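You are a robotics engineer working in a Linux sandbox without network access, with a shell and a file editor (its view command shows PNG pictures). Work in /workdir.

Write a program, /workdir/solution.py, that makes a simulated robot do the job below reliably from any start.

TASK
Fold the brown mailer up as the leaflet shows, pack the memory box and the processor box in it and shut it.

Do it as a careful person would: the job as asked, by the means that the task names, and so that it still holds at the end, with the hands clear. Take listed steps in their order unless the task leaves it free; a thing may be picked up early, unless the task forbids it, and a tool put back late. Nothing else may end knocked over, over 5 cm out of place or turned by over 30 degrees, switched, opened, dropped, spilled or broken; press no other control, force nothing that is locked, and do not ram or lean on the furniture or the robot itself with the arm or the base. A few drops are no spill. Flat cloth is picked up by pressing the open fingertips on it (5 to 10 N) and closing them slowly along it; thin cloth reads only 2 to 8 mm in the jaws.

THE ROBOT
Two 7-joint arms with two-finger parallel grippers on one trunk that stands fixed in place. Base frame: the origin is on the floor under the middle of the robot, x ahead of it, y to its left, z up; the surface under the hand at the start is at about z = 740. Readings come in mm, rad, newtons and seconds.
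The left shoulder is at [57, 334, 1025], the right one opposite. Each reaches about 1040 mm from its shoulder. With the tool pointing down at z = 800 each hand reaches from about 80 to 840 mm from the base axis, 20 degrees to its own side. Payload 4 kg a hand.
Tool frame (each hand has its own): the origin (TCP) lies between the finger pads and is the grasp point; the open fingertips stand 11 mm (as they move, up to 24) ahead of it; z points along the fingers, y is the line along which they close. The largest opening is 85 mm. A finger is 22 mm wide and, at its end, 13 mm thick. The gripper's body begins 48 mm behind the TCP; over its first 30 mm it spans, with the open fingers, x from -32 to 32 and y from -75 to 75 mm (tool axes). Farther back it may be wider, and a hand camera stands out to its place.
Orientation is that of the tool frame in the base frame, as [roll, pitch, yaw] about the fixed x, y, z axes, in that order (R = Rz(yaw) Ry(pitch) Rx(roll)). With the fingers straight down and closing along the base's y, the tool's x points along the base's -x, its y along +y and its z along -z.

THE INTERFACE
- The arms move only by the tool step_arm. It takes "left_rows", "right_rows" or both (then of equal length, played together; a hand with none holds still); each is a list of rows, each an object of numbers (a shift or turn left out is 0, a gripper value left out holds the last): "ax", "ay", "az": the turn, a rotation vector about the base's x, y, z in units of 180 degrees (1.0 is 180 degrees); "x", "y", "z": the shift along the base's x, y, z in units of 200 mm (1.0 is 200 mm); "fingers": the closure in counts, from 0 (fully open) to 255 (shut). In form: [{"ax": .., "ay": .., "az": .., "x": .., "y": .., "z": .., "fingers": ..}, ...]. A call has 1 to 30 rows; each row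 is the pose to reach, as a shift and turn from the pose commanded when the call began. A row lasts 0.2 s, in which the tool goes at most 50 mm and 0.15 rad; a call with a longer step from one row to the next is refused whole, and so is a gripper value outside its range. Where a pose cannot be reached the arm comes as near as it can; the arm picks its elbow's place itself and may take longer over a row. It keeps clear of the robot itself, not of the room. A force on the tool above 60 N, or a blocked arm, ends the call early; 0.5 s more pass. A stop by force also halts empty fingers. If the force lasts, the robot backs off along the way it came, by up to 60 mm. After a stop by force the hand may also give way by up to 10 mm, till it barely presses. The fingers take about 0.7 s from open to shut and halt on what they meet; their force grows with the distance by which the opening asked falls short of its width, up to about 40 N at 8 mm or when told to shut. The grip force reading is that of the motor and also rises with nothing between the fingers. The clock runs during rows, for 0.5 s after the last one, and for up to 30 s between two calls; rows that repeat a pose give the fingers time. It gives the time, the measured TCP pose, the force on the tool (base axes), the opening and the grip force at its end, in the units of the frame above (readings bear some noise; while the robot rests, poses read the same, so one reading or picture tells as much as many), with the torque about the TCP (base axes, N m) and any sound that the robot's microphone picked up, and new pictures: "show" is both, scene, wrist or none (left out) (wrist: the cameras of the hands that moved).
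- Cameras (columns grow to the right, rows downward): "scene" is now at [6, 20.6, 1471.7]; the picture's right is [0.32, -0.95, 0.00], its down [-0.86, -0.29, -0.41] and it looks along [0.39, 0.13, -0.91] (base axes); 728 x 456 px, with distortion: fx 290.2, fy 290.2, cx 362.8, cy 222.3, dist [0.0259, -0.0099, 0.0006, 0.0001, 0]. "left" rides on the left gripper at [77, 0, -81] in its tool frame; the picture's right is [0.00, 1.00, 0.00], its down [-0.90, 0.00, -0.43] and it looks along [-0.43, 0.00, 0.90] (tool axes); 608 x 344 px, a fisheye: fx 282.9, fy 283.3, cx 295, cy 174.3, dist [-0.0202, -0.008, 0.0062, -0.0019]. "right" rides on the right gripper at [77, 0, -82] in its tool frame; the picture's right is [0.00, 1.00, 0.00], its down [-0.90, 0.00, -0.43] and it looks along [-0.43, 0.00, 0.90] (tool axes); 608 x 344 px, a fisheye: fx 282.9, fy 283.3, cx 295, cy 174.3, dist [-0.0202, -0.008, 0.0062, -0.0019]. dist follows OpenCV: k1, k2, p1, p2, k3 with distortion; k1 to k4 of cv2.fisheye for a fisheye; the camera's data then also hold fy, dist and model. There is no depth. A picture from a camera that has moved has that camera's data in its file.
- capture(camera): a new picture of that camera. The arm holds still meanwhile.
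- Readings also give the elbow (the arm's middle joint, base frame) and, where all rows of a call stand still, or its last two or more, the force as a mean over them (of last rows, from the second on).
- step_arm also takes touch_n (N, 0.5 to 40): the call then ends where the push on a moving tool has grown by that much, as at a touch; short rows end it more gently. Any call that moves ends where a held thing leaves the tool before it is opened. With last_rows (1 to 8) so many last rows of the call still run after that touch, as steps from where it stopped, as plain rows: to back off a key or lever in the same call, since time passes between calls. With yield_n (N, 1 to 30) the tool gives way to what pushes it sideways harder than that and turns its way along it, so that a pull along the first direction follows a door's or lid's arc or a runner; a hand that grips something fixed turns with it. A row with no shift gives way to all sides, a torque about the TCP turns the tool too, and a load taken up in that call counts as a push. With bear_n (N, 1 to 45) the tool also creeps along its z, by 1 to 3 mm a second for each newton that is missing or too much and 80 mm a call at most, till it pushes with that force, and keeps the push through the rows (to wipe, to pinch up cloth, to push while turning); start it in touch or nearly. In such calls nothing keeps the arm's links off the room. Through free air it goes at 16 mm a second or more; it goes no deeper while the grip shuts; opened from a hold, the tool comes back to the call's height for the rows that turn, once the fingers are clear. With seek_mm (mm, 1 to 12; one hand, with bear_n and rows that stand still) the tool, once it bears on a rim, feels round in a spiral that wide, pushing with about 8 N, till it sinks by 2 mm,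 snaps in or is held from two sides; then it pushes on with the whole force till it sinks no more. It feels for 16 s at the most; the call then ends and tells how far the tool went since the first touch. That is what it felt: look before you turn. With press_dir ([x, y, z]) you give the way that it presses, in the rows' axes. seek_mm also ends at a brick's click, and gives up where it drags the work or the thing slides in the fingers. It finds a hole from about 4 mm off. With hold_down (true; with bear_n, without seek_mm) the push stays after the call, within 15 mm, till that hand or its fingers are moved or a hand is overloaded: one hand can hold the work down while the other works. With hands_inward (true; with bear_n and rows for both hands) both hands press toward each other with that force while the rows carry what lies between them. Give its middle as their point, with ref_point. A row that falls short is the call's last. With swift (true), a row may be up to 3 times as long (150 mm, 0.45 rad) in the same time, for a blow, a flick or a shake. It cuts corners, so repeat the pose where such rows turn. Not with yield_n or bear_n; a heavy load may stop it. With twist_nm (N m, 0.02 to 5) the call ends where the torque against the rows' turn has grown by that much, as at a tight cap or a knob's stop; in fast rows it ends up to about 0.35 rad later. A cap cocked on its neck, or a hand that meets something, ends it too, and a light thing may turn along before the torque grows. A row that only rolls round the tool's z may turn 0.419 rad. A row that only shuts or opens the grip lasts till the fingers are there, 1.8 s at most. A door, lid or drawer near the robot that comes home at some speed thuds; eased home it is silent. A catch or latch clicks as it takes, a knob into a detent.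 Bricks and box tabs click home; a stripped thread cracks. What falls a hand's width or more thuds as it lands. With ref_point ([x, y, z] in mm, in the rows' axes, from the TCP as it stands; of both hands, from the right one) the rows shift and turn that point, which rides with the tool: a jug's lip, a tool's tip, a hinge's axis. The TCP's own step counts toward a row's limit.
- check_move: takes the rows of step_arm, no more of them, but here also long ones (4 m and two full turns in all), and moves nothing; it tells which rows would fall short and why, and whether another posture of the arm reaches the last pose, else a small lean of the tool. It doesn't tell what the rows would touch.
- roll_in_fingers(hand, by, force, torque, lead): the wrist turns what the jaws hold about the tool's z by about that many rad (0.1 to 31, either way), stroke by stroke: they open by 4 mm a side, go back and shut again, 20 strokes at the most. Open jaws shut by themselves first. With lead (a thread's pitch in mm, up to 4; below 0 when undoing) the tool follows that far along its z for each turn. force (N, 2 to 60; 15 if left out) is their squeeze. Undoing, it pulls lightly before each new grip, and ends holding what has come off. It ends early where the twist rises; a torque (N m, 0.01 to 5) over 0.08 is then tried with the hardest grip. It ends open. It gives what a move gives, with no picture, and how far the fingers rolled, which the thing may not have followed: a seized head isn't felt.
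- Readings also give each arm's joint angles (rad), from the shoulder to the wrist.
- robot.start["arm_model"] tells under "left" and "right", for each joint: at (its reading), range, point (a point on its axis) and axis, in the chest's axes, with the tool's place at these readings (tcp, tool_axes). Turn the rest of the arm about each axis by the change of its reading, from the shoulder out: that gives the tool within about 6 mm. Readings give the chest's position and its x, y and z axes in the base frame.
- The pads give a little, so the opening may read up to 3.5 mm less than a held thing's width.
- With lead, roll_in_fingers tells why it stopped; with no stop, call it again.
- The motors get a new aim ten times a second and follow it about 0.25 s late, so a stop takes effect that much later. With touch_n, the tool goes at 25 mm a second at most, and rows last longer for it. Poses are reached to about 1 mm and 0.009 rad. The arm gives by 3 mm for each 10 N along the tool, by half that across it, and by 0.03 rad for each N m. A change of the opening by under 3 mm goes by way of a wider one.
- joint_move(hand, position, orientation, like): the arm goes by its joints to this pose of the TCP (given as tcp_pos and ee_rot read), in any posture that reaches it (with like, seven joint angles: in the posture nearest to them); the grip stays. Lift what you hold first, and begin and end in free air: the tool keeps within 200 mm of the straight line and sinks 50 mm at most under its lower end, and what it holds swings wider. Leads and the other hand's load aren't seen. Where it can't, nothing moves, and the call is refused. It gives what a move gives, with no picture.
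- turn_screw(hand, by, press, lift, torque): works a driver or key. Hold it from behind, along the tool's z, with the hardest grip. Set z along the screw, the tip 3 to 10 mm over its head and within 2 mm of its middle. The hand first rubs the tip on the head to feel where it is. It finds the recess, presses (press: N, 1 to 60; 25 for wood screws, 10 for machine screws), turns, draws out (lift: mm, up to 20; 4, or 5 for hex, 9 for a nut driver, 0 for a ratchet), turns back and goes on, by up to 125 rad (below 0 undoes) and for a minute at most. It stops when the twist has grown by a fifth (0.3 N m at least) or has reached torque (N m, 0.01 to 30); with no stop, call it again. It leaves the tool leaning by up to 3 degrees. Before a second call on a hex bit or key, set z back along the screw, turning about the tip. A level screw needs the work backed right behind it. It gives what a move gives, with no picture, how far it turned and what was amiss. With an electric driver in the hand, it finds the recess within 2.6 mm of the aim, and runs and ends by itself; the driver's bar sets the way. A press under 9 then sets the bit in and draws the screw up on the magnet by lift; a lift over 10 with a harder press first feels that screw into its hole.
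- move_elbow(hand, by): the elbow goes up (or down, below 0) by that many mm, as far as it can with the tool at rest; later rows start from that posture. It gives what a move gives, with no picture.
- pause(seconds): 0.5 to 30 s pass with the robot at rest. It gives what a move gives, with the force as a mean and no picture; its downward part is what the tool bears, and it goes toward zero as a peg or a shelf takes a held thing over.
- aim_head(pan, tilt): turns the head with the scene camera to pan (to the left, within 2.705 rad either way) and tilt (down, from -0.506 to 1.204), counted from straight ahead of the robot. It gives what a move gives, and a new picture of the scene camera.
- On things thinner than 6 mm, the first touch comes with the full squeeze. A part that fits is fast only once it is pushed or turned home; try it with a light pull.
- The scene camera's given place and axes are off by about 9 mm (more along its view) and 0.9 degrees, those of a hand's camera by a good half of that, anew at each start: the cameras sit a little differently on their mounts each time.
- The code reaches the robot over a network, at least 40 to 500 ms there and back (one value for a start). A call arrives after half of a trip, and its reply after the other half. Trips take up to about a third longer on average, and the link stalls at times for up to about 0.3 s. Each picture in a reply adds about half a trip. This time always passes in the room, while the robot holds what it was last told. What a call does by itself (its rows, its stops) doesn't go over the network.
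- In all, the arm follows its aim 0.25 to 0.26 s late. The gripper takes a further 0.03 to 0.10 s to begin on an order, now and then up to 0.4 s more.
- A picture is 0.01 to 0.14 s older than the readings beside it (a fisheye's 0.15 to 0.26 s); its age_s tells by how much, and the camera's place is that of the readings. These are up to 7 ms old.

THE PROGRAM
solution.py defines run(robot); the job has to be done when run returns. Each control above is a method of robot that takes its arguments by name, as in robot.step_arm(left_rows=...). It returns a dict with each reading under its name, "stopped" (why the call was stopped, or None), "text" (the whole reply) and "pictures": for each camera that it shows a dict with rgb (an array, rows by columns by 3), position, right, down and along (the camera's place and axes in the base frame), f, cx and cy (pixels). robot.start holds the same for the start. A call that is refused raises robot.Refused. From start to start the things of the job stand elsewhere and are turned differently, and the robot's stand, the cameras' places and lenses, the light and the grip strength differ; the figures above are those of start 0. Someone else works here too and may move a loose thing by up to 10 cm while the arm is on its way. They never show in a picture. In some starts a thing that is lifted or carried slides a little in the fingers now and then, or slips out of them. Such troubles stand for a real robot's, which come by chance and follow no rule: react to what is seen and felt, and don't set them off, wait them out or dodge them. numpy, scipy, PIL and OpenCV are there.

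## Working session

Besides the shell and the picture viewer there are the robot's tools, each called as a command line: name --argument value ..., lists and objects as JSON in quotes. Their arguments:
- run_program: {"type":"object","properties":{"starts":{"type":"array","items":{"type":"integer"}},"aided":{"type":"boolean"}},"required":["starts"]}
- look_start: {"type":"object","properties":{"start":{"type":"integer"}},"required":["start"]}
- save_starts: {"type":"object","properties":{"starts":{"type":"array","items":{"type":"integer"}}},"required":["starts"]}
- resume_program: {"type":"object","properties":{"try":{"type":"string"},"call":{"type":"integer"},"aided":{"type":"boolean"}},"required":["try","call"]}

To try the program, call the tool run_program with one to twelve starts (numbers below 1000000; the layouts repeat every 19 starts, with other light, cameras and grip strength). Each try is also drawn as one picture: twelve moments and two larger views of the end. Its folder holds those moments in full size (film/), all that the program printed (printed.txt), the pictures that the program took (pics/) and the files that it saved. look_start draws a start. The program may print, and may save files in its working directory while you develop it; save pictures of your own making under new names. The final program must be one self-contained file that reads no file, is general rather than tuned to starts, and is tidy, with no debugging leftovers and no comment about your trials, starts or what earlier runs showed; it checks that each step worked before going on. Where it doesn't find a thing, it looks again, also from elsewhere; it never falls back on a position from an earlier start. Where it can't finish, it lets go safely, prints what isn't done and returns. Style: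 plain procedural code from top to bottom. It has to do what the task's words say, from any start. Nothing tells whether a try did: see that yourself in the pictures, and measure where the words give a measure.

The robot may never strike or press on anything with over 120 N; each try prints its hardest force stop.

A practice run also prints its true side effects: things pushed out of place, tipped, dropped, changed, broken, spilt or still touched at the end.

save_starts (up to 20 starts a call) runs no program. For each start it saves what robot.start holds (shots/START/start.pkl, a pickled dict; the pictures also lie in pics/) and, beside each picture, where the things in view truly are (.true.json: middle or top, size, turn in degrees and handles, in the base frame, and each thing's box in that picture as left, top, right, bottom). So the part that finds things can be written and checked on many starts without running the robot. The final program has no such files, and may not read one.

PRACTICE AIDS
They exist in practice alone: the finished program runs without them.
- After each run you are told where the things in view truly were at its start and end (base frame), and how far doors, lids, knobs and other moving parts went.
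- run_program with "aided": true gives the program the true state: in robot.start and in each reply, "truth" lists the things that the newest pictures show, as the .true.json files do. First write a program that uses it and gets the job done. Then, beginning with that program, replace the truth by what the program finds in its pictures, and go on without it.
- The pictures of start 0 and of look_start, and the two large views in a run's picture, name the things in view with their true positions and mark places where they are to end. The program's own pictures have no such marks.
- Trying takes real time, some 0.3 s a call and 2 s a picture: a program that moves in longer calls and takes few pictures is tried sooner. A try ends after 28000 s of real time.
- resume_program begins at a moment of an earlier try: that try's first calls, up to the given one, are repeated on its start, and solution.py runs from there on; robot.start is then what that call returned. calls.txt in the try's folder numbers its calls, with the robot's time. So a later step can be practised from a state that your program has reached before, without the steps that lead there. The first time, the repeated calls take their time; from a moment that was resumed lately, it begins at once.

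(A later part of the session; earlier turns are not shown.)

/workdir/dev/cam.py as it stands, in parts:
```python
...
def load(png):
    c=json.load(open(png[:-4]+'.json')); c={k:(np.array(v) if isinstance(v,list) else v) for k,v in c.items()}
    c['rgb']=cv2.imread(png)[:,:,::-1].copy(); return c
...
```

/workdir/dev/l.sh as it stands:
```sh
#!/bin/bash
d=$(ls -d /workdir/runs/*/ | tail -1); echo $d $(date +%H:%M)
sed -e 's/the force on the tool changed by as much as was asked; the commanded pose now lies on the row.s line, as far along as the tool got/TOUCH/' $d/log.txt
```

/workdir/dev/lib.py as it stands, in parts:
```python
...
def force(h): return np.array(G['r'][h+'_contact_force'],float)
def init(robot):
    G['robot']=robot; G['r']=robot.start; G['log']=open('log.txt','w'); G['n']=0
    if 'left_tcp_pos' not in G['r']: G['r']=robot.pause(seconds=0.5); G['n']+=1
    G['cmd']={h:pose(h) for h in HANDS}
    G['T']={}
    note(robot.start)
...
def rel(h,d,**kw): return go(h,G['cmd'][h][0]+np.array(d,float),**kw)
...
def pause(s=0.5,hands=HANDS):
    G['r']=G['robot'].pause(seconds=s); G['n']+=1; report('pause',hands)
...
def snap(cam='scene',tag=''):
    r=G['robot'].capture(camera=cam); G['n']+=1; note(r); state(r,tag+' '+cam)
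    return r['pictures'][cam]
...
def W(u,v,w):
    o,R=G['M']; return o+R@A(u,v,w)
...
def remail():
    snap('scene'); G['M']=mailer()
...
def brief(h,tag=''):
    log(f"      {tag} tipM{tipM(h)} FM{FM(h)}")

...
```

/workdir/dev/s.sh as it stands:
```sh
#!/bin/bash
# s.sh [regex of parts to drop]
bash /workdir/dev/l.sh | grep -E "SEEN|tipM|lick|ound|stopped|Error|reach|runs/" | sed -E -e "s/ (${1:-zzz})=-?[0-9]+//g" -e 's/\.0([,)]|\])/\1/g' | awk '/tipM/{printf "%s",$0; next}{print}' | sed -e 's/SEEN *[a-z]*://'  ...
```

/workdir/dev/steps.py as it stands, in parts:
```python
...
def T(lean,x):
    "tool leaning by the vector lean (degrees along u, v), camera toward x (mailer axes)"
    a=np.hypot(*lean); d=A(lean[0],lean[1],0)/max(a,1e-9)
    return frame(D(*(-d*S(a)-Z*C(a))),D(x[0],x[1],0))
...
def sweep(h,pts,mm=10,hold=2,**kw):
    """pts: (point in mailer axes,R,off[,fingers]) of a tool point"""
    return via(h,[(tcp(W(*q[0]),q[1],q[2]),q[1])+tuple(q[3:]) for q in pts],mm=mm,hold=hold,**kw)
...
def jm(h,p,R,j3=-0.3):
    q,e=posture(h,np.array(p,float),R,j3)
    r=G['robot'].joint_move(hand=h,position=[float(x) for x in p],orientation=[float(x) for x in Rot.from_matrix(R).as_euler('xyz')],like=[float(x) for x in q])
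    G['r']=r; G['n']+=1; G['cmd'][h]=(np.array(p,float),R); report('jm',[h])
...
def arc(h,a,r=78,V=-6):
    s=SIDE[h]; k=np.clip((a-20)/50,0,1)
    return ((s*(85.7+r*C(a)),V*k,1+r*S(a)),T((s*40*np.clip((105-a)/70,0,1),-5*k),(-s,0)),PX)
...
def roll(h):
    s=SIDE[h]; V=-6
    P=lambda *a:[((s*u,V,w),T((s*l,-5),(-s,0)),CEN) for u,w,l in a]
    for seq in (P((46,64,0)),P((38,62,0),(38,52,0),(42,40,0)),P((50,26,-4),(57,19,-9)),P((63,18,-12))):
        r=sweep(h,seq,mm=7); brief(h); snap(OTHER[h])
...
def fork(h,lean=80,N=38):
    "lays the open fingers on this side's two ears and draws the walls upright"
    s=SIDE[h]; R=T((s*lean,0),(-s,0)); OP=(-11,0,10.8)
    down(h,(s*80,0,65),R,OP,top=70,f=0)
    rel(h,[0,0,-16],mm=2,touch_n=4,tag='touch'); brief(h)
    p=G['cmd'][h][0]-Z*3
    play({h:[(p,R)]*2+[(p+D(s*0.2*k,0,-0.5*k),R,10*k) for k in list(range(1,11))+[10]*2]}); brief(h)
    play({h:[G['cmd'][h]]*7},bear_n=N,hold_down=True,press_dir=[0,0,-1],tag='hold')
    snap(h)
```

```bash
cd /workdir && cat dev/kin.py dev/j.py; python3 - <<'E'
import numpy as np,pickle
np.set_printoptions(precision=2,suppress=True,linewidth=200)
s=pickle.load(open('shots/0/start.pkl','rb'))
for h in ('left','right'):
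    m=s['arm_model'][h]; print(h,m.keys()); print([j['range'] for j in m['joints']] if 'joints' in m else m)
for r in ('040','044','039'):
    a=np.loadtxt(f'runs/{r}_start10/joints.txt')
    print(r)
    for x in a[[0,1,len(a)//2,-3,-2,-1]]: print(int(x[0]),x[7:14],x[14:17],'|',x[23:30],x[30:33])
E
```

```text
import numpy as np, pickle
from scipy.spatial.transform import Rotation as Rot
AM=pickle.load(open('/workdir/shots/8/start.pkl','rb'))['arm_model']
CH=np.array([0,0,1025.])
def fk(h,q,AM=AM):
    m=AM[h]; R=np.eye(3); t=np.zeros(3); P=[]; X=[]
    for a,p,d in zip(np.array(m['axis']),np.array(m['point']),np.array(q)-m['at']):
        P.append(R@p+t); X.append(R@a); Q=Rot.from_rotvec(a*d).as_matrix()
        t=t+R@(p-Q@p); R=R@Q
    return R@m['tcp']+t+CH,R@np.array(m['tool_axes']).T,np.array(P)+CH,np.array(X)
def ik(h,p,R,q,pref=None,it=60):
    q=np.array(q,float)
    for k in range(it):
        c,Q,P,X=fk(h,q)
        e=np.r_[(p-c)/300,Rot.from_matrix(R@Q.T).as_rotvec()]
        J=np.r_[np.cross(X,c-P).T/300,X.T]
        Ji=J.T@np.linalg.inv(J@J.T+1e-4*np.eye(6))
        d=Ji@e
        if pref is not None: d+=(np.eye(7)-Ji@J)@(0.5*pref(q))
        q+=d*min(1,0.4/max(np.abs(d).max(),1e-9))
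        if np.abs(d).max()<1e-4: break
    return q,np.linalg.norm(e)
import sys,glob; sys.path.insert(0,'/workdir/dev')
from kin import *
np.set_printoptions(precision=2,suppress=True,linewidth=220)
d=sorted(glob.glob('/workdir/runs/%s*/'%(sys.argv[1] if len(sys.argv)>1 else '')))[-1]
J=np.loadtxt(d+'joints.txt'); last={}
for row in J:
    for h,o in (('left',1),('right',17)):
        p=row[o:o+3]; q=row[o+6:o+13]
        if h in last and np.abs(q-last[h]).max()<0.4: continue
        last[h]=q; R=Rot.from_euler('xyz',row[o+3:o+6]).as_matrix()
        print(int(row[0]),h[0],p.round(),'z',R[:,2],'az',round(np.degrees(np.arctan2(R[1,0],R[0,0]))),q,row[o+13:o+16].round())
left dict_keys(['at', 'range', 'point', 'axis', 'slides', 'tcp', 'tool_axes'])
{'at': [-0.62099, 0.46565, -1.12556, 1.56032, 0.42516, 1.38405, 2.5981], 'range': [[-3.05433, 3.05433], [-2.19911, 2.19911], [-3.05433, 3.05433], [0.03491, 2.53073], [-3.05433, 3.05433], [-2.04204, 2.04204], [-3.05433, 3.05433]], 'point': [[60.0, 330.0, -128.4], [56.9, 334.4, 0.0], [130.0, 394.5, 188.0], [204.2, 444.3, 378.5], [377.1, 333.3, 342.8], [466.2, 279.4, 323.3], [466.4, 279.1, 155.8]], 'axis': [[0.0, 0.0, -1.0], [-0.5818, 0.8133, 0.0], [0.3652, 0.2613, 0.8935], [0.4053, 0.8194, -0.4053], [0.8418, -0.5074, -0.184], [0.5162, 0.8564, 0.0002], [0.0015, -0.0006, -1.0]], 'slides': [False, False, False, False, False, False, False], 'tcp': [466.6, 279.0, 13.8], 'tool_axes': [[-1.0, -0.0011, -0.0015], [-0.0011, 1.0, -0.0006], [0.0015, -0.0006, -1.0]]}
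right dict_keys(['at', 'range', 'point', 'axis', 'slides', 'tcp', 'tool_axes'])
{'at': [-0.14504, 0.5695, -0.77283, 1.45735, 0.40404, 1.27723, 2.47627], 'range': [[-3.05433, 3.05433], [-2.19911, 2.19911], [-3.05433, 3.05433], [0.03491, 2.53073], [-3.05433, 3.05433], [-2.04204, 2.04204], [-3.05433, 3.05433]], 'point': [[60.0, -330.0, -128.4], [59.2, -335.3, 0.0], [170.6, -358.0, 177.2], [279.8, -369.4, 356.7], [433.7, -241.1, 299.1], [513.4, -178.4, 268.6], [513.5, -178.1, 101.1]], 'axis': [[0.0, 0.0, 1.0], [0.1445, 0.9895, 0.0], [-0.5336, 0.0779, -0.8422], [-0.4784, 0.7934, 0.3765], [-0.7534, -0.591, 0.2882], [-0.6172, 0.7868, 0.0], [-0.001, -0.0008, 1.0]], 'slides': [False, False, False, False, False, False, False], 'tcp': [513.6, -178.0, -40.9], 'tool_axes': [[-1.0, 0.0002, -0.001], [0.0002, 1.0, 0.0008], [0.001, 0.0008, -1.0]]}
040
2 [-0.49  1.82 -1.1   2.25  0.49 -0.28  1.53] [417.5 528.2 925. ] | [-0.96  0.84 -0.64  2.39 -0.16  0.28 -0.97] [ 232.7 -591.9 1304.6]
3 [-0.5   1.85 -1.09  2.24  0.51 -0.27  1.54] [409.6 534.2 913.2] | [-0.96  0.84 -0.64  2.39 -0.16  0.28 -0.97] [ 232.7 -591.9 1304.6]
8 [-0.51  1.86 -1.09  2.23  0.52 -0.25  1.54] [409.  535.6 912.5] | [-0.96  0.85 -0.64  2.39 -0.16  0.28 -0.97] [ 232.7 -591.9 1304.6]
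10 [-0.52  1.86 -1.09  2.23  0.53 -0.24  1.54] [408.6 538.4 911.1] | [-0.96  0.85 -0.64  2.39 -0.16  0.28 -0.97] [ 232.7 -591.9 1304.6]
12 [-0.52  1.87 -1.09  2.23  0.53 -0.24  1.54] [405.7 540.4 907.6] | [-0.96  0.85 -0.64  2.39 -0.16  0.28 -0.97] [ 232.7 -591.9 1304.6]
14 [-0.54  1.91 -1.09  2.22  0.55 -0.21  1.54] [396.5 544.7 894.1] | [-0.96  0.85 -0.64  2.39 -0.16  0.28 -0.97] [ 234.3 -590.1 1304.6]
044
2 [-0.59  1.38 -1.05  2.33  0.37 -0.15  1.35] [ 397.5  568.3 1108.9] | [-1.    0.72 -0.7   2.39 -0.21  0.38 -0.99] [ 204.6 -564.9 1341.1]
3 [-0.59  1.38 -1.05  2.33  0.37 -0.14  1.35] [ 397.5  568.3 1108.9] | [-1.19  0.57 -0.71  2.25 -0.19  0.72 -0.92] [ 136.9 -540.3 1382.3]
13 [ 0.93  0.81  0.02  1.89 -1.55  0.34 -0.99] [ 243.4   89.  1314.2] | [-0.89  0.77 -1.07  2.39  1.19  0.73  0.42] [ 234.6 -559.8 1330.3]
25 [ 0.96  0.75  0.06  1.88 -1.37  0.36 -1.2 ] [ 229.    98.5 1334.7] | [-1.5   1.21 -1.38  2.26  0.78  0.83  1.21] [  78.4 -724.1 1176.9]
27 [ 0.71  1.15  0.4   2.32 -2.06  1.75  2.88] [ 355.1   82.8 1196.6] | [-1.5   1.21 -1.38  2.26  0.78  0.83  1.21] [  78.4 -724.1 1176.9]
28 [ 0.83  1.28  0.59  2.31 -2.08  2.05  3.06] [ 336.3   34.6 1142.6] | [-1.5   1.21 -1.38  2.26  0.78  0.83  1.21] [  78.4 -724.1 1176.9]
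039
2 [ 0.6   0.72 -0.33  2.   -1.05  0.16 -1.35] [ 291.5  179.2 1343. ] | [-1.58  1.76 -1.51  2.    0.74  1.2   1.33] [  44.3 -744.7  954.1]
3 [ 0.53  0.39 -0.15  2.13 -0.89  0.45 -1.45] [ 203.8  253.3 1412.4] | [-1.58  1.76 -1.51  2.    0.74  1.2   1.33] [  44.3 -744.7  954.1]
15 [-0.28  1.51 -0.98  2.18  0.32 -0.34  1.38] [ 460.8  450.2 1058.3] | [-0.96  0.84 -0.64  2.39 -0.16  0.28 -0.97] [ 231.9 -591.5 1306.1]
29 [ 1.24  0.67  0.46  1.84 -0.61  0.67 -1.96] [ 150.4   83.9 1352.2] | [-0.96  0.85 -0.64  2.39 -0.16  0.28 -0.97] [ 231.9 -591.5 1306.1]
31 [ 1.24  0.67  0.46  1.84 -0.61  0.67 -1.96] [ 150.9   89.  1354.4] | [-0.96  0.85 -0.64  2.39 -0.16  0.28 -0.97] [ 231.9 -591.5 1306.1]
33 [ 1.24  0.67  0.46  1.83 -0.6   0.69 -1.96] [ 150.4   85.7 1355.5] | [-0.96  0.84 -0.64  2.39 -0.16  0.28 -0.97] [ 231.9 -591.5 1306.1]
```

```bash
cd /workdir && tail -5 runs/044*/calls.txt; cat > solution.py <<'E'
import sys; sys.path.insert(0,'/workdir/dev')
from steps import *
def run(robot):
    init(robot); remail()
    rel('left',[0,30,120]); rel('left',[0,150,0])
    jm('left',W(-170,0,170),T((-60,0),(1,0)),-1.0)
    fork('left'); remail()
    h='right'
    sweep(h,[arc(h,a) for a in (60,70,80,90,100,111)],hold=1); brief(h); snap()
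    roll(h)
    pause()
E
```

```text
125 275.7 s capture
126 277.0 s step_arm
127 277.1 s capture
128 283.3 s step_arm
129 284.8 s step_arm
```

resume_program --try "044_start10" --call 127 --aided true

```text
start 10: the program ran to its end; ended at 355 s after 21 calls; force stops 0; side effects: mailer left front ear is still touched; mailer left back ear is still touched; mailer right inner is still touched; picture: runs/045_start10/film.png
truly, at the start (base frame, mm): brown mailer middle [455.0, -89.0, 741.0], turned 176.0 degrees; memory box middle [321.0, 141.0, 748.0], turned -135.0 degrees; brown mailer inside top [454.0, -93.0, 742.0], turned 176.0 degrees; processor box middle [457.0, 129.0, 748.0], turned -18.0 degrees; key switch middle [439.0, 274.0, 756.0], turned -90.0 degrees; key switch middle [439.0, 316.0, 756.0], turned -90.0 degrees; small knob middle [483.0, 402.0, 748.0], turned -90.0 degrees; key switch middle [395.0, 274.0, 756.0], turned -90.0 degrees; key switch middle [395.0, 316.0, 756.0], turned -90.0 degrees; rubber stamp middle [635.0, 115.0, 779.0], turned -100.0 degrees; leaflet middle [737.0, 460.0, 873.0], turned -90.0 degrees; switch holder middle [373.0, 295.0, 747.0], turned -90.0 degrees; small knob middle [483.0, 460.0, 748.0], turned -90.0 degrees; brown mailer lid middle [444.0, -245.0, 741.0], turned to -0.0 degrees (shut 90.0, open 0.0); key switch middle [351.0, 274.0, 756.0], turned -90.0 degrees; key switch middle [351.0, 316.0, 756.0], turned -90.0 degrees
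truly, at the end (base frame, mm): brown mailer middle [326.0, -163.0, 741.0], turned -91.0 degrees; memory box middle [321.0, 141.0, 748.0], turned -135.0 degrees; brown mailer inside top [330.0, -163.0, 742.0], turned -91.0 degrees; processor box middle [457.0, 129.0, 748.0], turned -18.0 degrees; brown mailer right inner wall middle [325.0, -240.0, 774.0], turned to 134.6 degrees (shut 90.0, open 0.0); brown mailer right wall top middle [324.0, -247.0, 799.0], turned to 33.9 degrees (shut 90.0, open 0.0); brown mailer right back ear middle [354.0, -247.0, 768.0], turned to 90.3 degrees (shut 90.0, open 0.0); brown mailer left front ear middle [299.0, -78.0, 767.0], turned to 86.8 degrees (shut 90.0, open 0.0); brown mailer left back ear middle [357.0, -78.0, 768.0], turned to 85.8 degrees (shut 90.0, open 0.0); brown mailer left outer wall middle [328.0, -49.0, 741.0], turned to 0.2 degrees (shut 90.0, open 0.0); brown mailer left lid wing middle [379.0, -66.0, 848.0], turned to 0.9 degrees (shut 90.0, open 0.0); brown mailer front wall middle [276.0, -162.0, 769.0], turned to 91.6 degrees (shut 90.0, open 0.0); brown mailer back wall middle [377.0, -164.0, 769.0], turned to 89.3 degrees (shut 90.0, open 0.0); brown mailer right lid wing middle [376.0, -262.0, 848.0], turned to 0.2 degrees (shut 90.0, open 0.0); brown mailer left inner wall middle [329.0, 11.0, 742.0], turned to -0.0 degrees (shut 90.0, open 0.0); brown mailer lid middle [378.0, -164.0, 847.0], turned to 0.6 degrees (shut 90.0, open 0.0)
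truly, parts that move: brown mailer lid turns from 90 (shut) to 0 (open) degrees: -0 at the start, -0 to 0.7 on the way, 0.6 at the end; brown mailer right wall top turns from 90 (shut) to 0 (open) degrees: 2.4 at the start, 0.5 to 33.9 on the way, 33.9 at the end; brown mailer right outer wall turns from 90 (shut) to 0 (open) degrees: -0.2 at the start, -0.2 to 94.9 on the way, 90.6 at the end; brown mailer right inner wall turns from 90 (shut) to 0 (open) degrees: -0 at the start, -0 to 140.6 on the way, 134.6 at the end; brown mailer right front ear turns from 90 (shut) to 0 (open) degrees: 73.3 at the start, 73.3 to 106.4 on the way, 90.4 at the end; brown mailer right back ear turns from 90 (shut) to 0 (open) degrees: 74.4 at the start, 74.4 to 103.3 on the way, 90.3 at the end; brown mailer left inner wall turns from 90 (shut) to 0 (open) degrees: 0 at the start, 0 to 0 on the way, -0 at the end; brown mailer left wall top turns from 90 (shut) to 0 (open) degrees: 1.2 at the start, 1 to 1.2 on the way, 1 at the end
```

```bash
cd /workdir && bash dev/s.sh 'L[owi][a-z]+|Rwg|Tk'; bash dev/l.sh | tail -1; tail -1 runs/045*/calls.txt
```

```text
/workdir/runs/045_start10/ 11:43
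[1] ([326, -162, 741], -91, 0) F=73 B=69 Lfe=74 Lbe=73 Rfe=73 Rbe=74 Row=46 Rwt=1 Riw=25
[6] 292.9 touch L p[326.8 -73. 808.9] e[-0.2 0.3 0. ] a[ 0.1 -0.1 0.2] F[-1. 0.7 0.8] g85.3 stopped in row 8 (left hand): TOUCH
 tipM[-65.5 -0.7 64.7] FM[-0.7 -1. 0.8] tipM[-67. 0.3 62.3] FM[-0.4 0.1 10.1][9] ([326, -163, 741], -91, 0) F=92 B=87 Lfe=88 Lbe=84 Row=31 Rwt=1 Riw=25
[10] ([326, -163, 741], -91, 0) F=92 B=87 Lfe=88 Lbe=84 Row=31 Rwt=1 Riw=25
 tipM[68.5 -6.9 74.7] FM[0.7 1. 0.5][12] ([326, -163, 741], -91, 0) Lfe=87 Lbe=85 Rfe=90 Rbe=90 Row=90 Rwt=13 Riw=53
 tipM[45.8 -5.5 64.1] FM[ 0.3 0.9 -0.8][14] ([326, -163, 741], -91, 0) F=92 Lfe=87 Lbe=85 Rfe=90 Rbe=90 Row=90 Rwt=13 Riw=76
 tipM[40.8 -5.7 39.4] FM[-0.4 -0.1 1.6][16] ([326, -163, 741], -91, 0) F=92 B=89 Lfe=87 Lbe=86 Rfe=90 Rbe=90 Row=90 Rwt=13 Riw=113
 tipM[56.4 -6. 18.8] FM[-3.3 0.9 1. ][18] ([326, -163, 741], -91, 0) F=92 B=89 Lfe=87 Lbe=86 Rfe=90 Rbe=90 Row=91 Rwt=19 Riw=140
 tipM[61.9 -5.9 16.3] FM[-4.4 0.4 0.3][20] ([326, -163, 741], -91, 0) F=92 B=89 Lfe=87 Lbe=86 Rfe=90 Rbe=90 Row=91 Rwt=32 Riw=136
[21] 355.4 pause L p[325.7 -71.7 804.7] e[-1.7 -0.7 -0.2] a[ 0.   0.6 -0.3] F[-2.   0.3 37.2] g51.2 R p[ 316.9 -220.5  779.5] e[-0.   0.4 -1.8] a[ 0.3 -0.2 -0.2] F[0.9 3.5 0.2] g0.0 
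148 355.4 s pause
```

```bash
cd /workdir && cat > solution.py <<'E'
import sys; sys.path.insert(0,'/workdir/dev')
from steps import *
def run(robot):
    init(robot); remail()
    h='right'; s=1; V=-6
    P=lambda *a:[((s*u,V,w),T((s*l,-5),(-s,0)),CEN) for u,w,l in a]
    for seq in ((67,18,-10),(71,18,-8),(74,18,-8),(75,13,-8),(75,8,-8),(75,4,-8)):
        r=sweep(h,P(seq),mm=2); brief(h); snap(OTHER[h])
        if np.linalg.norm(force(h))>16: break
    sweep(h,P((60,8,-8),(50,12,-8)),mm=4); brief(h); snap(OTHER[h])
    pause()
E
```

```text
(no output)
```

resume_program --try "045_start10" --call 148 --aided true

```text
start 10: the program ran to its end; ended at 332 s after 16 calls; force stops 0; side effects: none; picture: runs/046_start10/film.png
truly, at the start (base frame, mm): brown mailer middle [455.0, -89.0, 741.0], turned 176.0 degrees; memory box middle [321.0, 141.0, 748.0], turned -135.0 degrees; brown mailer inside top [454.0, -93.0, 742.0], turned 176.0 degrees; processor box middle [457.0, 129.0, 748.0], turned -18.0 degrees; key switch middle [439.0, 274.0, 756.0], turned -90.0 degrees; key switch middle [439.0, 316.0, 756.0], turned -90.0 degrees; small knob middle [483.0, 402.0, 748.0], turned -90.0 degrees; key switch middle [395.0, 274.0, 756.0], turned -90.0 degrees; key switch middle [395.0, 316.0, 756.0], turned -90.0 degrees; rubber stamp middle [635.0, 115.0, 779.0], turned -100.0 degrees; leaflet middle [737.0, 460.0, 873.0], turned -90.0 degrees; switch holder middle [373.0, 295.0, 747.0], turned -90.0 degrees; small knob middle [483.0, 460.0, 748.0], turned -90.0 degrees; brown mailer lid middle [444.0, -245.0, 741.0], turned to -0.0 degrees (shut 90.0, open 0.0); key switch middle [351.0, 274.0, 756.0], turned -90.0 degrees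; key switch middle [351.0, 316.0, 756.0], turned -90.0 degrees
truly, at the end (base frame, mm): brown mailer middle [315.0, -288.0, 741.0], turned -110.0 degrees; memory box middle [321.0, 141.0, 748.0], turned -135.0 degrees; brown mailer inside top [319.0, -290.0, 742.0], turned -110.0 degrees; processor box middle [457.0, 129.0, 748.0], turned -18.0 degrees; brown mailer front wall middle [247.0, -263.0, 759.0], turned to 40.2 degrees (shut 90.0, open 0.0); brown mailer left back ear middle [392.0, -221.0, 775.0], turned to 72.2 degrees (shut 90.0, open 0.0); brown mailer left front ear middle [291.0, -171.0, 768.0], turned to 34.3 degrees (shut 90.0, open 0.0); brown mailer left inner wall middle [376.0, -126.0, 741.0], turned to 0.0 degrees (shut 90.0, open 0.0); brown mailer left outer wall middle [355.0, -182.0, 741.0], turned to 0.0 degrees (shut 90.0, open 0.0); brown mailer back wall middle [378.0, -312.0, 764.0], turned to 54.9 degrees (shut 90.0, open 0.0); brown mailer left wall top middle [365.0, -153.0, 741.0], turned to 0.8 degrees (shut 90.0, open 0.0); brown mailer right outer wall middle [282.0, -376.0, 768.0], turned to 75.4 degrees (shut 90.0, open 0.0); brown mailer right inner wall middle [285.0, -368.0, 822.0], turned to 44.7 degrees (shut 90.0, open 0.0); brown mailer right front ear middle [231.0, -350.0, 775.0], turned to 80.2 degrees (shut 90.0, open 0.0); brown mailer right back ear middle [331.0, -382.0, 775.0], turned to 92.5 degrees (shut 90.0, open 0.0); brown mailer lid middle [420.0, -328.0, 828.0], turned to -0.1 degrees (shut 90.0, open 0.0)
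truly, parts that move: brown mailer lid turns from 90 (shut) to 0 (open) degrees: -0 at the start, -0.1 to 0.7 on the way, -0.1 at the end; brown mailer right inner wall turns from 90 (shut) to 0 (open) degrees: 25.4 at the start, 25.3 to 80.3 on the way, 44.7 at the end; brown mailer front wall turns from 90 (shut) to 0 (open) degrees: 73.2 at the start, 17.4 to 73.2 on the way, 40.2 at the end; brown mailer back wall turns from 90 (shut) to 0 (open) degrees: 69.3 at the start, 53.3 to 69.3 on the way, 54.9 at the end; brown mailer right wall top turns from 90 (shut) to 0 (open) degrees: 1.4 at the start, 1.3 to 15.4 on the way, 5.9 at the end; brown mailer right front ear turns from 90 (shut) to 0 (open) degrees: 73.3 at the start, 73.2 to 142.2 on the way, 80.2 at the end; brown mailer right back ear turns from 90 (shut) to 0 (open) degrees: 74.4 at the start, 74.3 to 154.6 on the way, 92.5 at the end; brown mailer right outer wall turns from 90 (shut) to 0 (open) degrees: 45.6 at the start, 44.5 to 128.4 on the way, 75.4 at the end
```

```bash
cd /workdir && bash dev/s.sh 'L[owi][a-z]+|Rwg|Tk'; bash dev/l.sh | tail -1
```

```text
/workdir/runs/046_start10/ 11:45
[1] ([346, -211, 741], -116, 0) F=17 B=66 Lfe=12 Rfe=130 Rbe=155 Row=128 Rwt=11 Riw=62
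 tipM[71.3 -4.6 15.7] FM[ 0.1 -0.9 -0.1][3] ([320, -278, 741], -112, 0) F=34 B=55 Lfe=34 Lbe=72 Rfe=131 Rbe=146 Row=126 Rwt=15 Riw=79
 tipM[72. -6.1 16.7] FM[ 0.6 -0.1 0.8][5] ([318, -280, 741], -112, 0) F=34 B=54 Lfe=34 Lbe=72 Rfe=131 Rbe=144 Row=125 Rwt=15 Riw=78
 tipM[74.5 -6.8 18. ] FM[-0.1 -1.3 1.5][7] ([316, -282, 741], -112, 0) F=35 B=54 Lfe=34 Lbe=72 Rfe=130 Rbe=143 Row=124 Rwt=14 Riw=78
 tipM[75.5 -5.5 12.5] FM[-0.8 -0.7 -0.4][9] ([316, -283, 741], -111, 0) F=36 B=53 Lfe=34 Lbe=72 Rfe=132 Rbe=144 Row=125 Rwt=15 Riw=80
 tipM[75.3 -6.9 8.2] FM[-0.3 0.6 -0.1][11] ([315, -288, 741], -110, 0) F=40 B=55 Lfe=34 Lbe=72 Rfe=80 Rbe=93 Row=75 Rwt=6 Riw=45
 tipM[74.7 -5.5 3.9] FM[ 1.1 -0. 0.9][13] ([315, -288, 741], -110, 0) F=40 B=55 Lfe=34 Lbe=72 Rfe=80 Rbe=92 Row=75 Rwt=6 Riw=45
 tipM[49. -7.8 10.6] FM[-0.4 0.4 -0.4][15] ([315, -288, 741], -110, 0) F=40 B=55 Lfe=34 Lbe=72 Rfe=80 Rbe=92 Row=75 Riw=45
[16] 331.7 pause L p[323.  -71.9 773.5] e[ 0.1  0.  -0.1] a[ 0.1 -0.  -0. ] F[-7.8 -4.1 19.3] g51.8 R p[ 317.2 -247.8  774.3] e[-0.3  0.5 -0.3] a[0.1 0.4 0. ] F[ 0.2  0.2 -0.2] g0.0 
```

```bash
cd /workdir && cat > solution.py <<'E'
import sys; sys.path.insert(0,'/workdir/dev')
from steps import *
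def run(robot):
    init(robot); remail()
    rel('left',[0,30,120]); rel('left',[0,150,0])
    jm('left',W(-170,0,170),T((-60,0),(1,0)),-1.0)
    fork('left'); remail()
    h='right'
    sweep(h,[arc(h,a) for a in (60,70,80,90,100,111)],hold=1); brief(h); snap()
    roll(h)
    h='right'; s=1; V=-6
    P=lambda *a:[((s*u,V,w),T((s*l,-5),(-s,0)),CEN) for u,w,l in a]
    for seq in ((67,18,-10),(71,18,-8),(74,18,-8),(75,13,-8),(75,8,-8),(75,4,-8)):
        r=sweep(h,P(seq),mm=2); brief(h); snap(OTHER[h])
        if np.linalg.norm(force(h))>16: break
    sweep(h,P((60,8,-8),(50,12,-8)),mm=4); brief(h); snap(OTHER[h])
    pause()
E
```

```text
(no output)
```

resume_program --try "044_start10" --call 127 --aided true

```text
start 10: the program ran to its end; ended at 325 s after 35 calls; force stops 0; side effects: mailer front is still touched; mailer left front ear is still touched; mailer right inner is still touched; picture: runs/047_start10/film.png
truly, at the start (base frame, mm): brown mailer middle [455.0, -89.0, 741.0], turned 176.0 degrees; memory box middle [321.0, 141.0, 748.0], turned -135.0 degrees; brown mailer inside top [454.0, -93.0, 742.0], turned 176.0 degrees; processor box middle [457.0, 129.0, 748.0], turned -18.0 degrees; key switch middle [439.0, 274.0, 756.0], turned -90.0 degrees; key switch middle [439.0, 316.0, 756.0], turned -90.0 degrees; small knob middle [483.0, 402.0, 748.0], turned -90.0 degrees; key switch middle [395.0, 274.0, 756.0], turned -90.0 degrees; key switch middle [395.0, 316.0, 756.0], turned -90.0 degrees; rubber stamp middle [635.0, 115.0, 779.0], turned -100.0 degrees; leaflet middle [737.0, 460.0, 873.0], turned -90.0 degrees; switch holder middle [373.0, 295.0, 747.0], turned -90.0 degrees; small knob middle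 [483.0, 460.0, 748.0], turned -90.0 degrees; brown mailer lid middle [444.0, -245.0, 741.0], turned to -0.0 degrees (shut 90.0, open 0.0); key switch middle [351.0, 274.0, 756.0], turned -90.0 degrees; key switch middle [351.0, 316.0, 756.0], turned -90.0 degrees
truly, at the end (base frame, mm): brown mailer middle [329.0, -171.0, 741.0], turned -98.0 degrees; memory box middle [321.0, 141.0, 748.0], turned -135.0 degrees; brown mailer inside top [333.0, -172.0, 742.0], turned -98.0 degrees; processor box middle [457.0, 129.0, 748.0], turned -18.0 degrees; brown mailer right inner wall middle [319.0, -241.0, 776.0], turned to 111.1 degrees (shut 90.0, open 0.0); brown mailer left front ear middle [314.0, -79.0, 767.0], turned to 75.1 degrees (shut 90.0, open 0.0); brown mailer right wall top middle [317.0, -255.0, 799.0], turned to 42.6 degrees (shut 90.0, open 0.0); brown mailer right back ear middle [353.0, -259.0, 772.0], turned to 89.3 degrees (shut 90.0, open 0.0); brown mailer left back ear middle [379.0, -88.0, 772.0], turned to 73.2 degrees (shut 90.0, open 0.0); brown mailer front wall middle [279.0, -164.0, 769.0], turned to 91.6 degrees (shut 90.0, open 0.0); brown mailer left outer wall middle [346.0, -58.0, 741.0], turned to 0.8 degrees (shut 90.0, open 0.0); brown mailer back wall middle [387.0, -180.0, 768.0], turned to 74.7 degrees (shut 90.0, open 0.0); brown mailer left wall top middle [350.0, -28.0, 742.0], turned to 1.0 degrees (shut 90.0, open 0.0); brown mailer left inner wall middle [355.0, 1.0, 743.0], turned to 0.0 degrees (shut 90.0, open 0.0); brown mailer left lid wing middle [421.0, -85.0, 845.0], turned to 0.8 degrees (shut 90.0, open 0.0); brown mailer lid middle [407.0, -182.0, 843.0], turned to 0.6 degrees (shut 90.0, open 0.0)
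truly, parts that move: brown mailer lid turns from 90 (shut) to 0 (open) degrees: -0 at the start, -0 to 0.7 on the way, 0.6 at the end; brown mailer right inner wall turns from 90 (shut) to 0 (open) degrees: 25.4 at the start, 25.3 to 125.2 on the way, 111.1 at the end; brown mailer front wall turns from 90 (shut) to 0 (open) degrees: 73.2 at the start, 71.4 to 92.1 on the way, 91.6 at the end; brown mailer back wall turns from 90 (shut) to 0 (open) degrees: 69.3 at the start, 69.3 to 74.7 on the way, 74.7 at the end; brown mailer right wall top turns from 90 (shut) to 0 (open) degrees: 1.4 at the start, 1.3 to 53.6 on the way, 42.6 at the end; brown mailer right front ear turns from 90 (shut) to 0 (open) degrees: 73.3 at the start, 73.3 to 90 on the way, 89.4 at the end; brown mailer right back ear turns from 90 (shut) to 0 (open) degrees: 74.4 at the start, 74.4 to 90.8 on the way, 89.3 at the end; brown mailer right outer wall turns from 90 (shut) to 0 (open) degrees: 45.6 at the start, 39 to 90.4 on the way, 89.4 at the end
```

```bash
cd /workdir && bash dev/s.sh 'L[owi][a-z]+|Rwg|Tk'; bash dev/l.sh | tail -1
```

```text
/workdir/runs/047_start10/ 11:48
[1] ([326, -162, 741], -91, 0) F=73 B=69 Lfe=74 Lbe=73 Rfe=73 Rbe=74 Row=46 Rwt=1 Riw=25
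[6] 292.4 touch L p[326.1 -73.2 807.3] e[-1.1 0.5 0. ] a[-0.1 -0.3 0. ] F[-1.1 1.5 1. ] g85.2 stopped in row 9 (left hand): TOUCH
 tipM[-65.2 -1.4 63.2] FM[-1.5 -1.1 1. ] tipM[-67.1 1. 62.9] FM[-0.6 2. 14.3][9] ([331, -168, 741], -97, 0) F=92 Lfe=76 Lbe=73 Rbe=74 Row=39 Rwt=1 Riw=25
[10] ([331, -168, 741], -97, 0) F=92 Lfe=76 Lbe=73 Rbe=74 Row=39 Rwt=1 Riw=25
 tipM[68.4 -6.5 75.2] FM[ 0.6 -0.1 0.5][12] ([332, -168, 741], -97, 0) Lfe=76 Lbe=73 Rfe=90 Rbe=91 Row=90 Rwt=13 Riw=52
 tipM[45.2 -6.6 64.1] FM[1. 0. 1.4][14] ([332, -168, 741], -97, 0) F=92 B=71 Lfe=76 Lbe=73 Rfe=90 Rbe=90 Row=90 Rwt=12 Riw=76
 tipM[40.7 -5.7 39.1] FM[0.2 0.8 0.9][16] ([332, -168, 741], -97, 0) F=92 B=71 Lfe=75 Lbe=73 Rfe=90 Rbe=91 Row=90 Rwt=12 Riw=114
 tipM[52.8 -4.6 21.3] FM[-7. 0.4 9. ][18] ([332, -168, 741], -97, 0) F=92 B=72 Lfe=75 Lbe=73 Rfe=90 Rbe=89 Row=90 Rwt=34 Riw=120
 tipM[57.5 -4.5 18.3] FM[-9.5 -0.4 4.1][20] ([331, -168, 741], -97, 0) F=92 B=72 Lfe=75 Lbe=73 Rfe=90 Rbe=89 Row=90 Rwt=41 Riw=120
 tipM[62.2 -5.8 17. ] FM[-10.4 -1.7 1.3][22] ([331, -169, 741], -97, 0) F=92 B=72 Lfe=75 Lbe=73 Rfe=90 Rbe=89 Row=90 Rwt=45 Riw=122
 tipM[66.3 -6. 17.7] FM[-10.3 -2. -0.6][24] ([331, -169, 742], -97, 1) F=92 B=72 Lfe=75 Lbe=73 Rfe=90 Rbe=90 Row=90 Rwt=49 Riw=124
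 tipM[67.4 -6.2 17.7] FM[-13.1 -2.9 0.4][26] ([331, -170, 742], -98, 1) F=92 B=73 Lfe=74 Lbe=73 Rfe=90 Rbe=90 Row=90 Rwt=49 Riw=125
 tipM[69.2 -5. 14.5] FM[-11.9 -2.8 6.4][28] ([331, -170, 741], -98, 0) F=92 B=73 Lfe=76 Lbe=73 Rfe=90 Rbe=90 Row=90 Rwt=50 Riw=125
 tipM[69.5 -4.2 10.6] FM[-12.9 -0.1 7.8][30] ([331, -171, 741], -98, 0) F=92 B=74 Lfe=76 Lbe=73 Rfe=90 Rbe=90 Row=90 Rwt=53 Riw=123
 tipM[69.9 -3.8 6.1] FM[-12.1 -1.8 6.7][32] ([330, -171, 741], -98, 0) F=92 B=74 Lfe=76 Lbe=73 Rfe=90 Rbe=90 Row=90 Rwt=54 Riw=123
 tipM[50.2 -5.7 11.4] FM[-1.7 0.2 4. ][34] ([329, -171, 741], -98, 0) F=92 B=74 Lfe=75 Lbe=73 Rfe=89 Rbe=89 Row=89 Rwt=44 Riw=110
[35] 324.9 pause L p[328.4 -73.4 805. ] e[-0.6 -1.7 -0.1] a[-0.1 -0.1  0.3] F[ 2.1 -4.5 37.7] g52.2 R p[ 317.4 -213.6  774.9] e[ 0.1 -0.3 -0.7] a[-0.1 -0.1  0.1] F[-0.5  1.3  3.2] g0.0 
```

```bash
cd /workdir && bash dev/l.sh | sed -n 3,14p; ls runs/047*/pics | grep -v json | head; python3 dev/m.py -c 2 -s 1.2 '16[0-9]_left' '15[0-9]_left'; python3 dev/m.py -r 045 -o b -c 2 -s 1.2 '16[0-9]_left' '15[0-9]_left'
```

```text
[2] 279.0  L p[ 320.7 -148.7  913. ] e[-0.8 -0.5  2.5] a[ 0.1 -0.1 -0.1] F[ 0.2  0.8 -0.2] g20.1 
[3] 280.4  L p[322.5   3.4 913.6] e[1.  1.6 3.1] a[-0.2 -0.1  0. ] F[ 0.8  0.5 -0.4] g20.1 
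[4] 287.9 jm L p[329.2   7.3 910.1] e[ 0.2 -0.7  0.1] a[ 0.2  0.1 -0.3] F[-0.2 -0.1  0.1] g20.1 
[5] 290.0 down L p[327.1 -73.9 817.4] e[-0.4 -0.6 -0.3] a[-0.1 -0.2  0.1] F[ 0.  -0.3 -1. ] g85.2 
[6] 292.4 touch L p[326.1 -73.2 807.3] e[-1.1  0.5  0. ] a[-0.1 -0.3  0. ] F[-1.1  1.5  1. ] g85.2 stopped in row 9 (left hand): TOUCH
       tipM[-65.2  -1.4  63.2] FM[-1.5 -1.1  1. ]
[7] 296.5  L p[328.6 -71.4 806.8] e[1.3 0.3 7.5] a[-0.5  0.7  0. ] F[ 2.   0.6 14.3] g52.0 
       tipM[-67.1   1.   62.9] FM[-0.6  2.  14.3]
[8] 298.5 hold L p[329.  -71.7 805.1] e[0. 0. 0.] a[0. 0. 0.] F[ 3.3 -0.4 38.9] g52.6 
[9] SEEN  left: ([331.0, -168.0, 741.0], -97.0, 0) F=92 Lfe=76 Lbe=73 Low=0 Lwt=1 Liw=0 Lwg=1 Rbe=74 Row=39 Rwt=1 Riw=25 Rwg=0
[10] SEEN  scene: ([331.0, -168.0, 741.0], -97.0, 0) F=92 Lfe=76 Lbe=73 Low=0 Lwt=1 Liw=0 Lwg=1 Rbe=74 Row=39 Rwt=1 Riw=25 Rwg=0
[11] 302.5  R p[ 314.1 -234.9  839. ] e[-0.5  0.3  1.4] a[ 0.1 -0.2  0.2] F[-0.2 -0.6  0.5] g0.0 
169_scene.png
170_scene.png
179_left.png
180_scene.png
182_scene.png
184_left.png
186_left.png
188_left.png
190_left.png
192_left.pngTraceback (most recent call last):
  File "/workdir/dev/m.py", line 22, in <module>
    w=max(i.width for i in ims); h=max(i.height for i in ims); cols=min(cols,len(ims))
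ValueError: max() iterable argument is empty
Traceback (most recent call last):
  File "/workdir/dev/m.py", line 22, in <module>
    w=max(i.width for i in ims); h=max(i.height for i in ims); cols=min(cols,len(ims))
ValueError: max() iterable argument is empty
```

View /workdir/tmp/a.png

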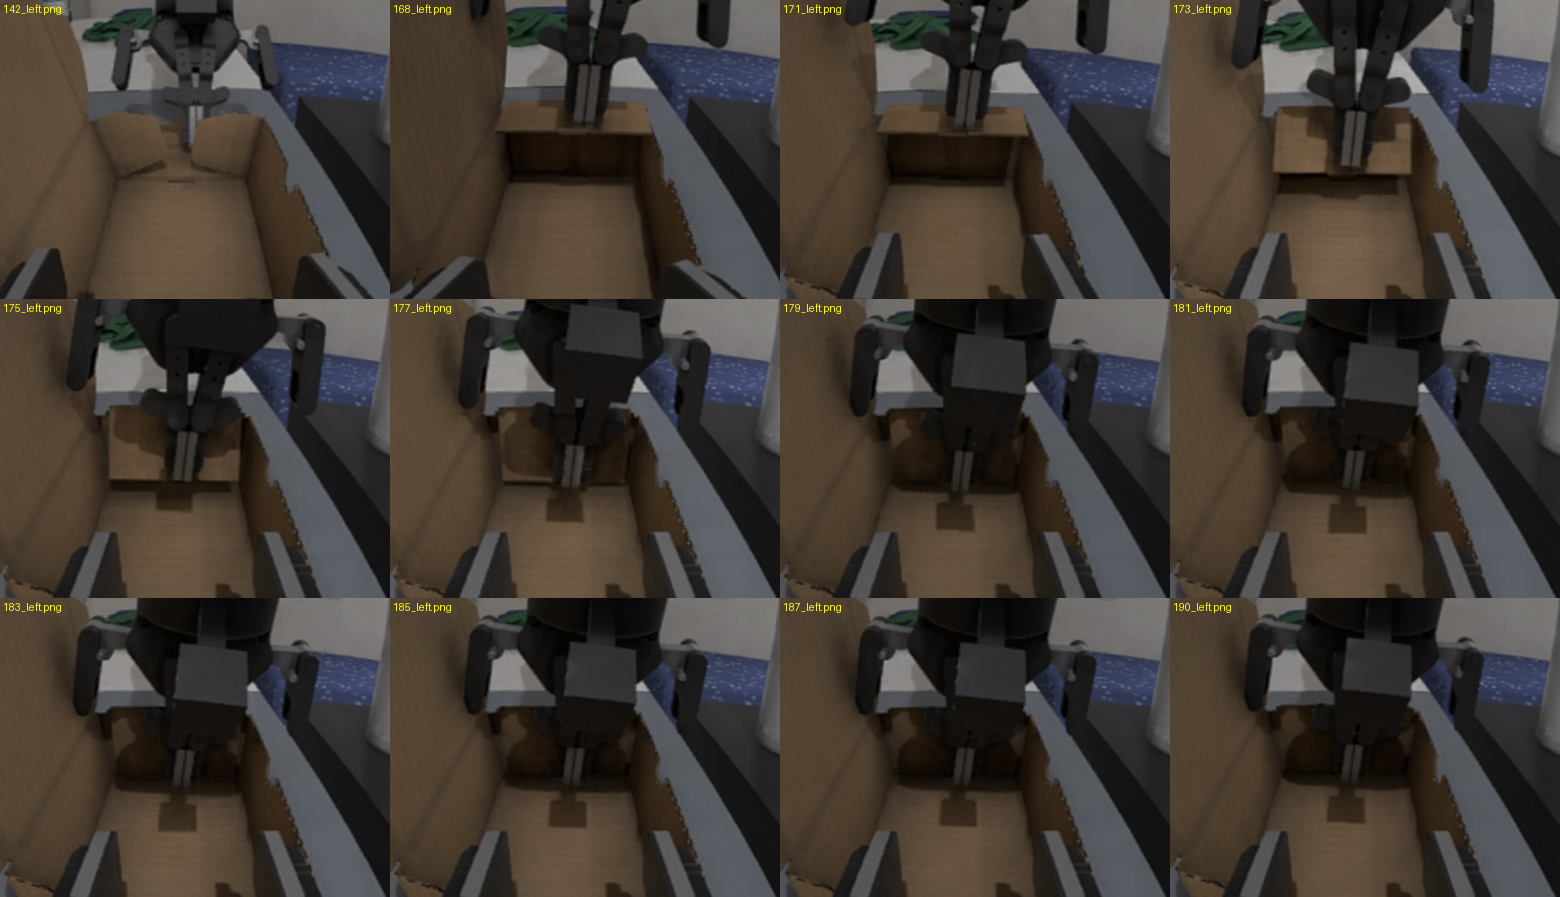

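```bash
cd /workdir && ls runs/045*/pics | grep left.png | head -3; python3 - <<'E'
from PIL import Image
import glob
a=Image.open('runs/047_start10/pics/179_left.png'); b=Image.open(sorted(f for f in glob.glob('runs/045_start10/pics/*left.png') if '000' not in f)[0])
M=Image.new('RGB',(1216,344)); M.paste(a,(0,0)); M.paste(b,(608,0)); M.resize((1580,447),Image.LANCZOS).save('tmp/a.png')
E
```

```text
179_left.png
184_left.png
186_left.png
```

View /workdir/tmp/a.png

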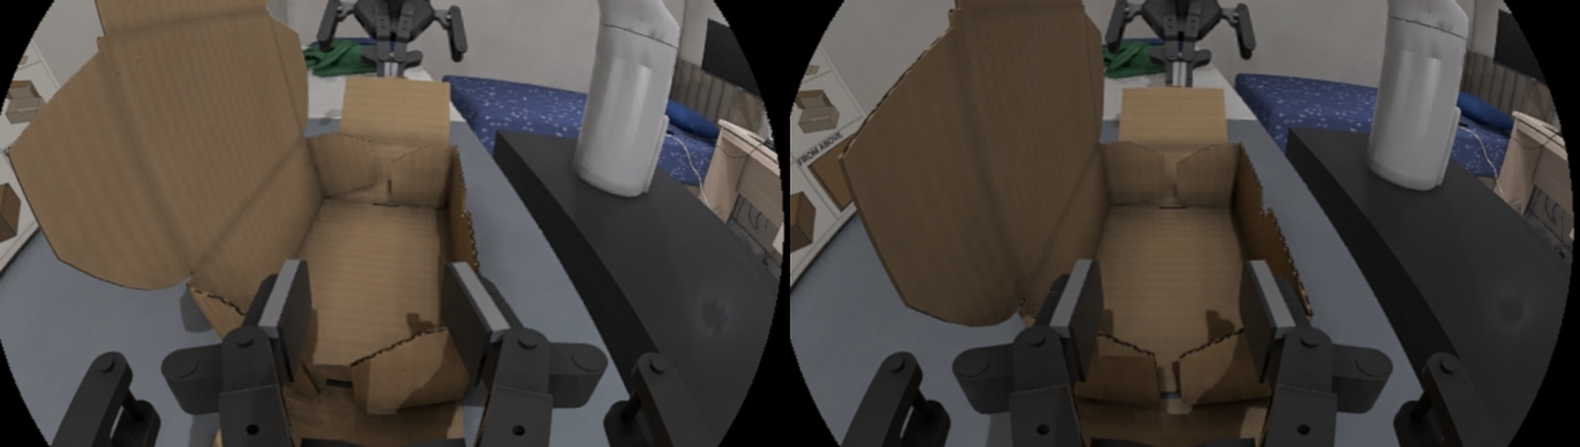

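```bash
cd /workdir && sed -i 's/down(h,(s\*80,0,65),R,OP,top=70,f=0)/down(h,(s*80,3.5,65),R,OP,top=70,f=0)/' dev/steps.py && sed -i "s/    fork('left'); remail()/    fork('left'); remail()\n    if now('right back ear')<0 or abs(G['T']['brown mailer']['yaw']+91)>3: return/" solution.py
```

```text
(no output)
```

resume_program --try "044_start10" --call 127 --aided true

```text
start 10: the program ran to its end; ended at 305 s after 10 calls; force stops 0; side effects: mailer front is still touched; mailer left front ear is still touched; picture: runs/048_start10/film.png
truly, at the start (base frame, mm): brown mailer middle [455.0, -89.0, 741.0], turned 176.0 degrees; memory box middle [321.0, 141.0, 748.0], turned -135.0 degrees; brown mailer inside top [454.0, -93.0, 742.0], turned 176.0 degrees; processor box middle [457.0, 129.0, 748.0], turned -18.0 degrees; key switch middle [439.0, 274.0, 756.0], turned -90.0 degrees; key switch middle [439.0, 316.0, 756.0], turned -90.0 degrees; small knob middle [483.0, 402.0, 748.0], turned -90.0 degrees; key switch middle [395.0, 274.0, 756.0], turned -90.0 degrees; key switch middle [395.0, 316.0, 756.0], turned -90.0 degrees; rubber stamp middle [635.0, 115.0, 779.0], turned -100.0 degrees; leaflet middle [737.0, 460.0, 873.0], turned -90.0 degrees; switch holder middle [373.0, 295.0, 747.0], turned -90.0 degrees; small knob middle [483.0, 460.0, 748.0], turned -90.0 degrees; brown mailer lid middle [444.0, -245.0, 741.0], turned to -0.0 degrees (shut 90.0, open 0.0); key switch middle [351.0, 274.0, 756.0], turned -90.0 degrees; key switch middle [351.0, 316.0, 756.0], turned -90.0 degrees
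truly, at the end (base frame, mm): brown mailer middle [333.0, -166.0, 741.0], turned -97.0 degrees; memory box middle [321.0, 141.0, 748.0], turned -135.0 degrees; brown mailer inside top [337.0, -166.0, 742.0], turned -97.0 degrees; processor box middle [457.0, 129.0, 748.0], turned -18.0 degrees; brown mailer left front ear middle [316.0, -77.0, 766.0], turned to 83.0 degrees (shut 90.0, open 0.0); brown mailer right inner wall middle [314.0, -309.0, 804.0], turned to 25.3 degrees (shut 90.0, open 0.0); brown mailer left back ear middle [380.0, -82.0, 771.0], turned to 73.3 degrees (shut 90.0, open 0.0); brown mailer left outer wall middle [348.0, -53.0, 741.0], turned to 0.2 degrees (shut 90.0, open 0.0); brown mailer right wall top middle [316.0, -296.0, 778.0], turned to 1.3 degrees (shut 90.0, open 0.0); brown mailer left wall top middle [352.0, -23.0, 741.0], turned to 1.1 degrees (shut 90.0, open 0.0); brown mailer left lid wing middle [418.0, -78.0, 846.0], turned to 0.8 degrees (shut 90.0, open 0.0); brown mailer right outer wall middle [319.0, -273.0, 759.0], turned to 38.6 degrees (shut 90.0, open 0.0); brown mailer left inner wall middle [355.0, 6.0, 742.0], turned to 0.0 degrees (shut 90.0, open 0.0); brown mailer front wall middle [283.0, -159.0, 769.0], turned to 92.1 degrees (shut 90.0, open 0.0); brown mailer right lid wing middle [393.0, -273.0, 846.0], turned to 0.2 degrees (shut 90.0, open 0.0); brown mailer right back ear middle [357.0, -259.0, 772.0], turned to 74.5 degrees (shut 90.0, open 0.0)
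truly, parts that move: brown mailer lid turns from 90 (shut) to 0 (open) degrees: -0 at the start, -0 to 0.7 on the way, 0.7 at the end; brown mailer right inner wall turns from 90 (shut) to 0 (open) degrees: 25.4 at the start, 25.3 to 25.4 on the way, 25.3 at the end; brown mailer front wall turns from 90 (shut) to 0 (open) degrees: 73.2 at the start, 73 to 92.1 on the way, 92.1 at the end; brown mailer back wall turns from 90 (shut) to 0 (open) degrees: 69.3 at the start, 69.3 to 69.3 on the way, 69.3 at the end; brown mailer right wall top turns from 90 (shut) to 0 (open) degrees: 1.4 at the start, 1.3 to 1.4 on the way, 1.3 at the end; brown mailer right front ear turns from 90 (shut) to 0 (open) degrees: 73.3 at the start, 73.3 to 73.3 on the way, 73.3 at the end; brown mailer right back ear turns from 90 (shut) to 0 (open) degrees: 74.4 at the start, 74.4 to 74.5 on the way, 74.5 at the end; brown mailer right outer wall turns from 90 (shut) to 0 (open) degrees: 45.6 at the start, 38.6 to 45.6 on the way, 38.6 at the end
```

```bash
cd /workdir && bash dev/s.sh 'L[owi][a-z]+|Rwg|Tk'; bash dev/l.sh | tail -1
```

```text
/workdir/runs/048_start10/ 11:52
[1] ([326, -162, 741], -91, 0) F=73 B=69 Lfe=74 Lbe=73 Rfe=73 Rbe=74 Row=46 Rwt=1 Riw=25
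[6] 292.3 touch L p[329.7 -73.5 808. ] e[-0.8 0.3 0. ] a[-0.1 -0.4 -0.1] F[-0.4 -0.4 0.7] g85.3 stopped in row 8 (left hand): TOUCH
 tipM[-65. 2.1 63.9] FM[ 0.4 -0.4 0.7] tipM[-67.7 4. 62.7] FM[-1.9 1.2 12.2][9] ([333, -166, 741], -97, 0) F=92 Lfe=83 Lbe=73 Rbe=74 Row=39 Rwt=1 Riw=25
[10] ([333, -166, 741], -97, 0) F=92 Lfe=83 Lbe=73 Rbe=74 Row=39 Rwt=1 Riw=25
[10] SEEN  scene: ([333.0, -166.0, 741.0], -97.0, 0) F=92 Lfe=83 Lbe=73 Low=0 Lwt=1 Liw=0 Lwg=1 Rbe=74 Row=39 Rwt=1 Riw=25 Rwg=0
```

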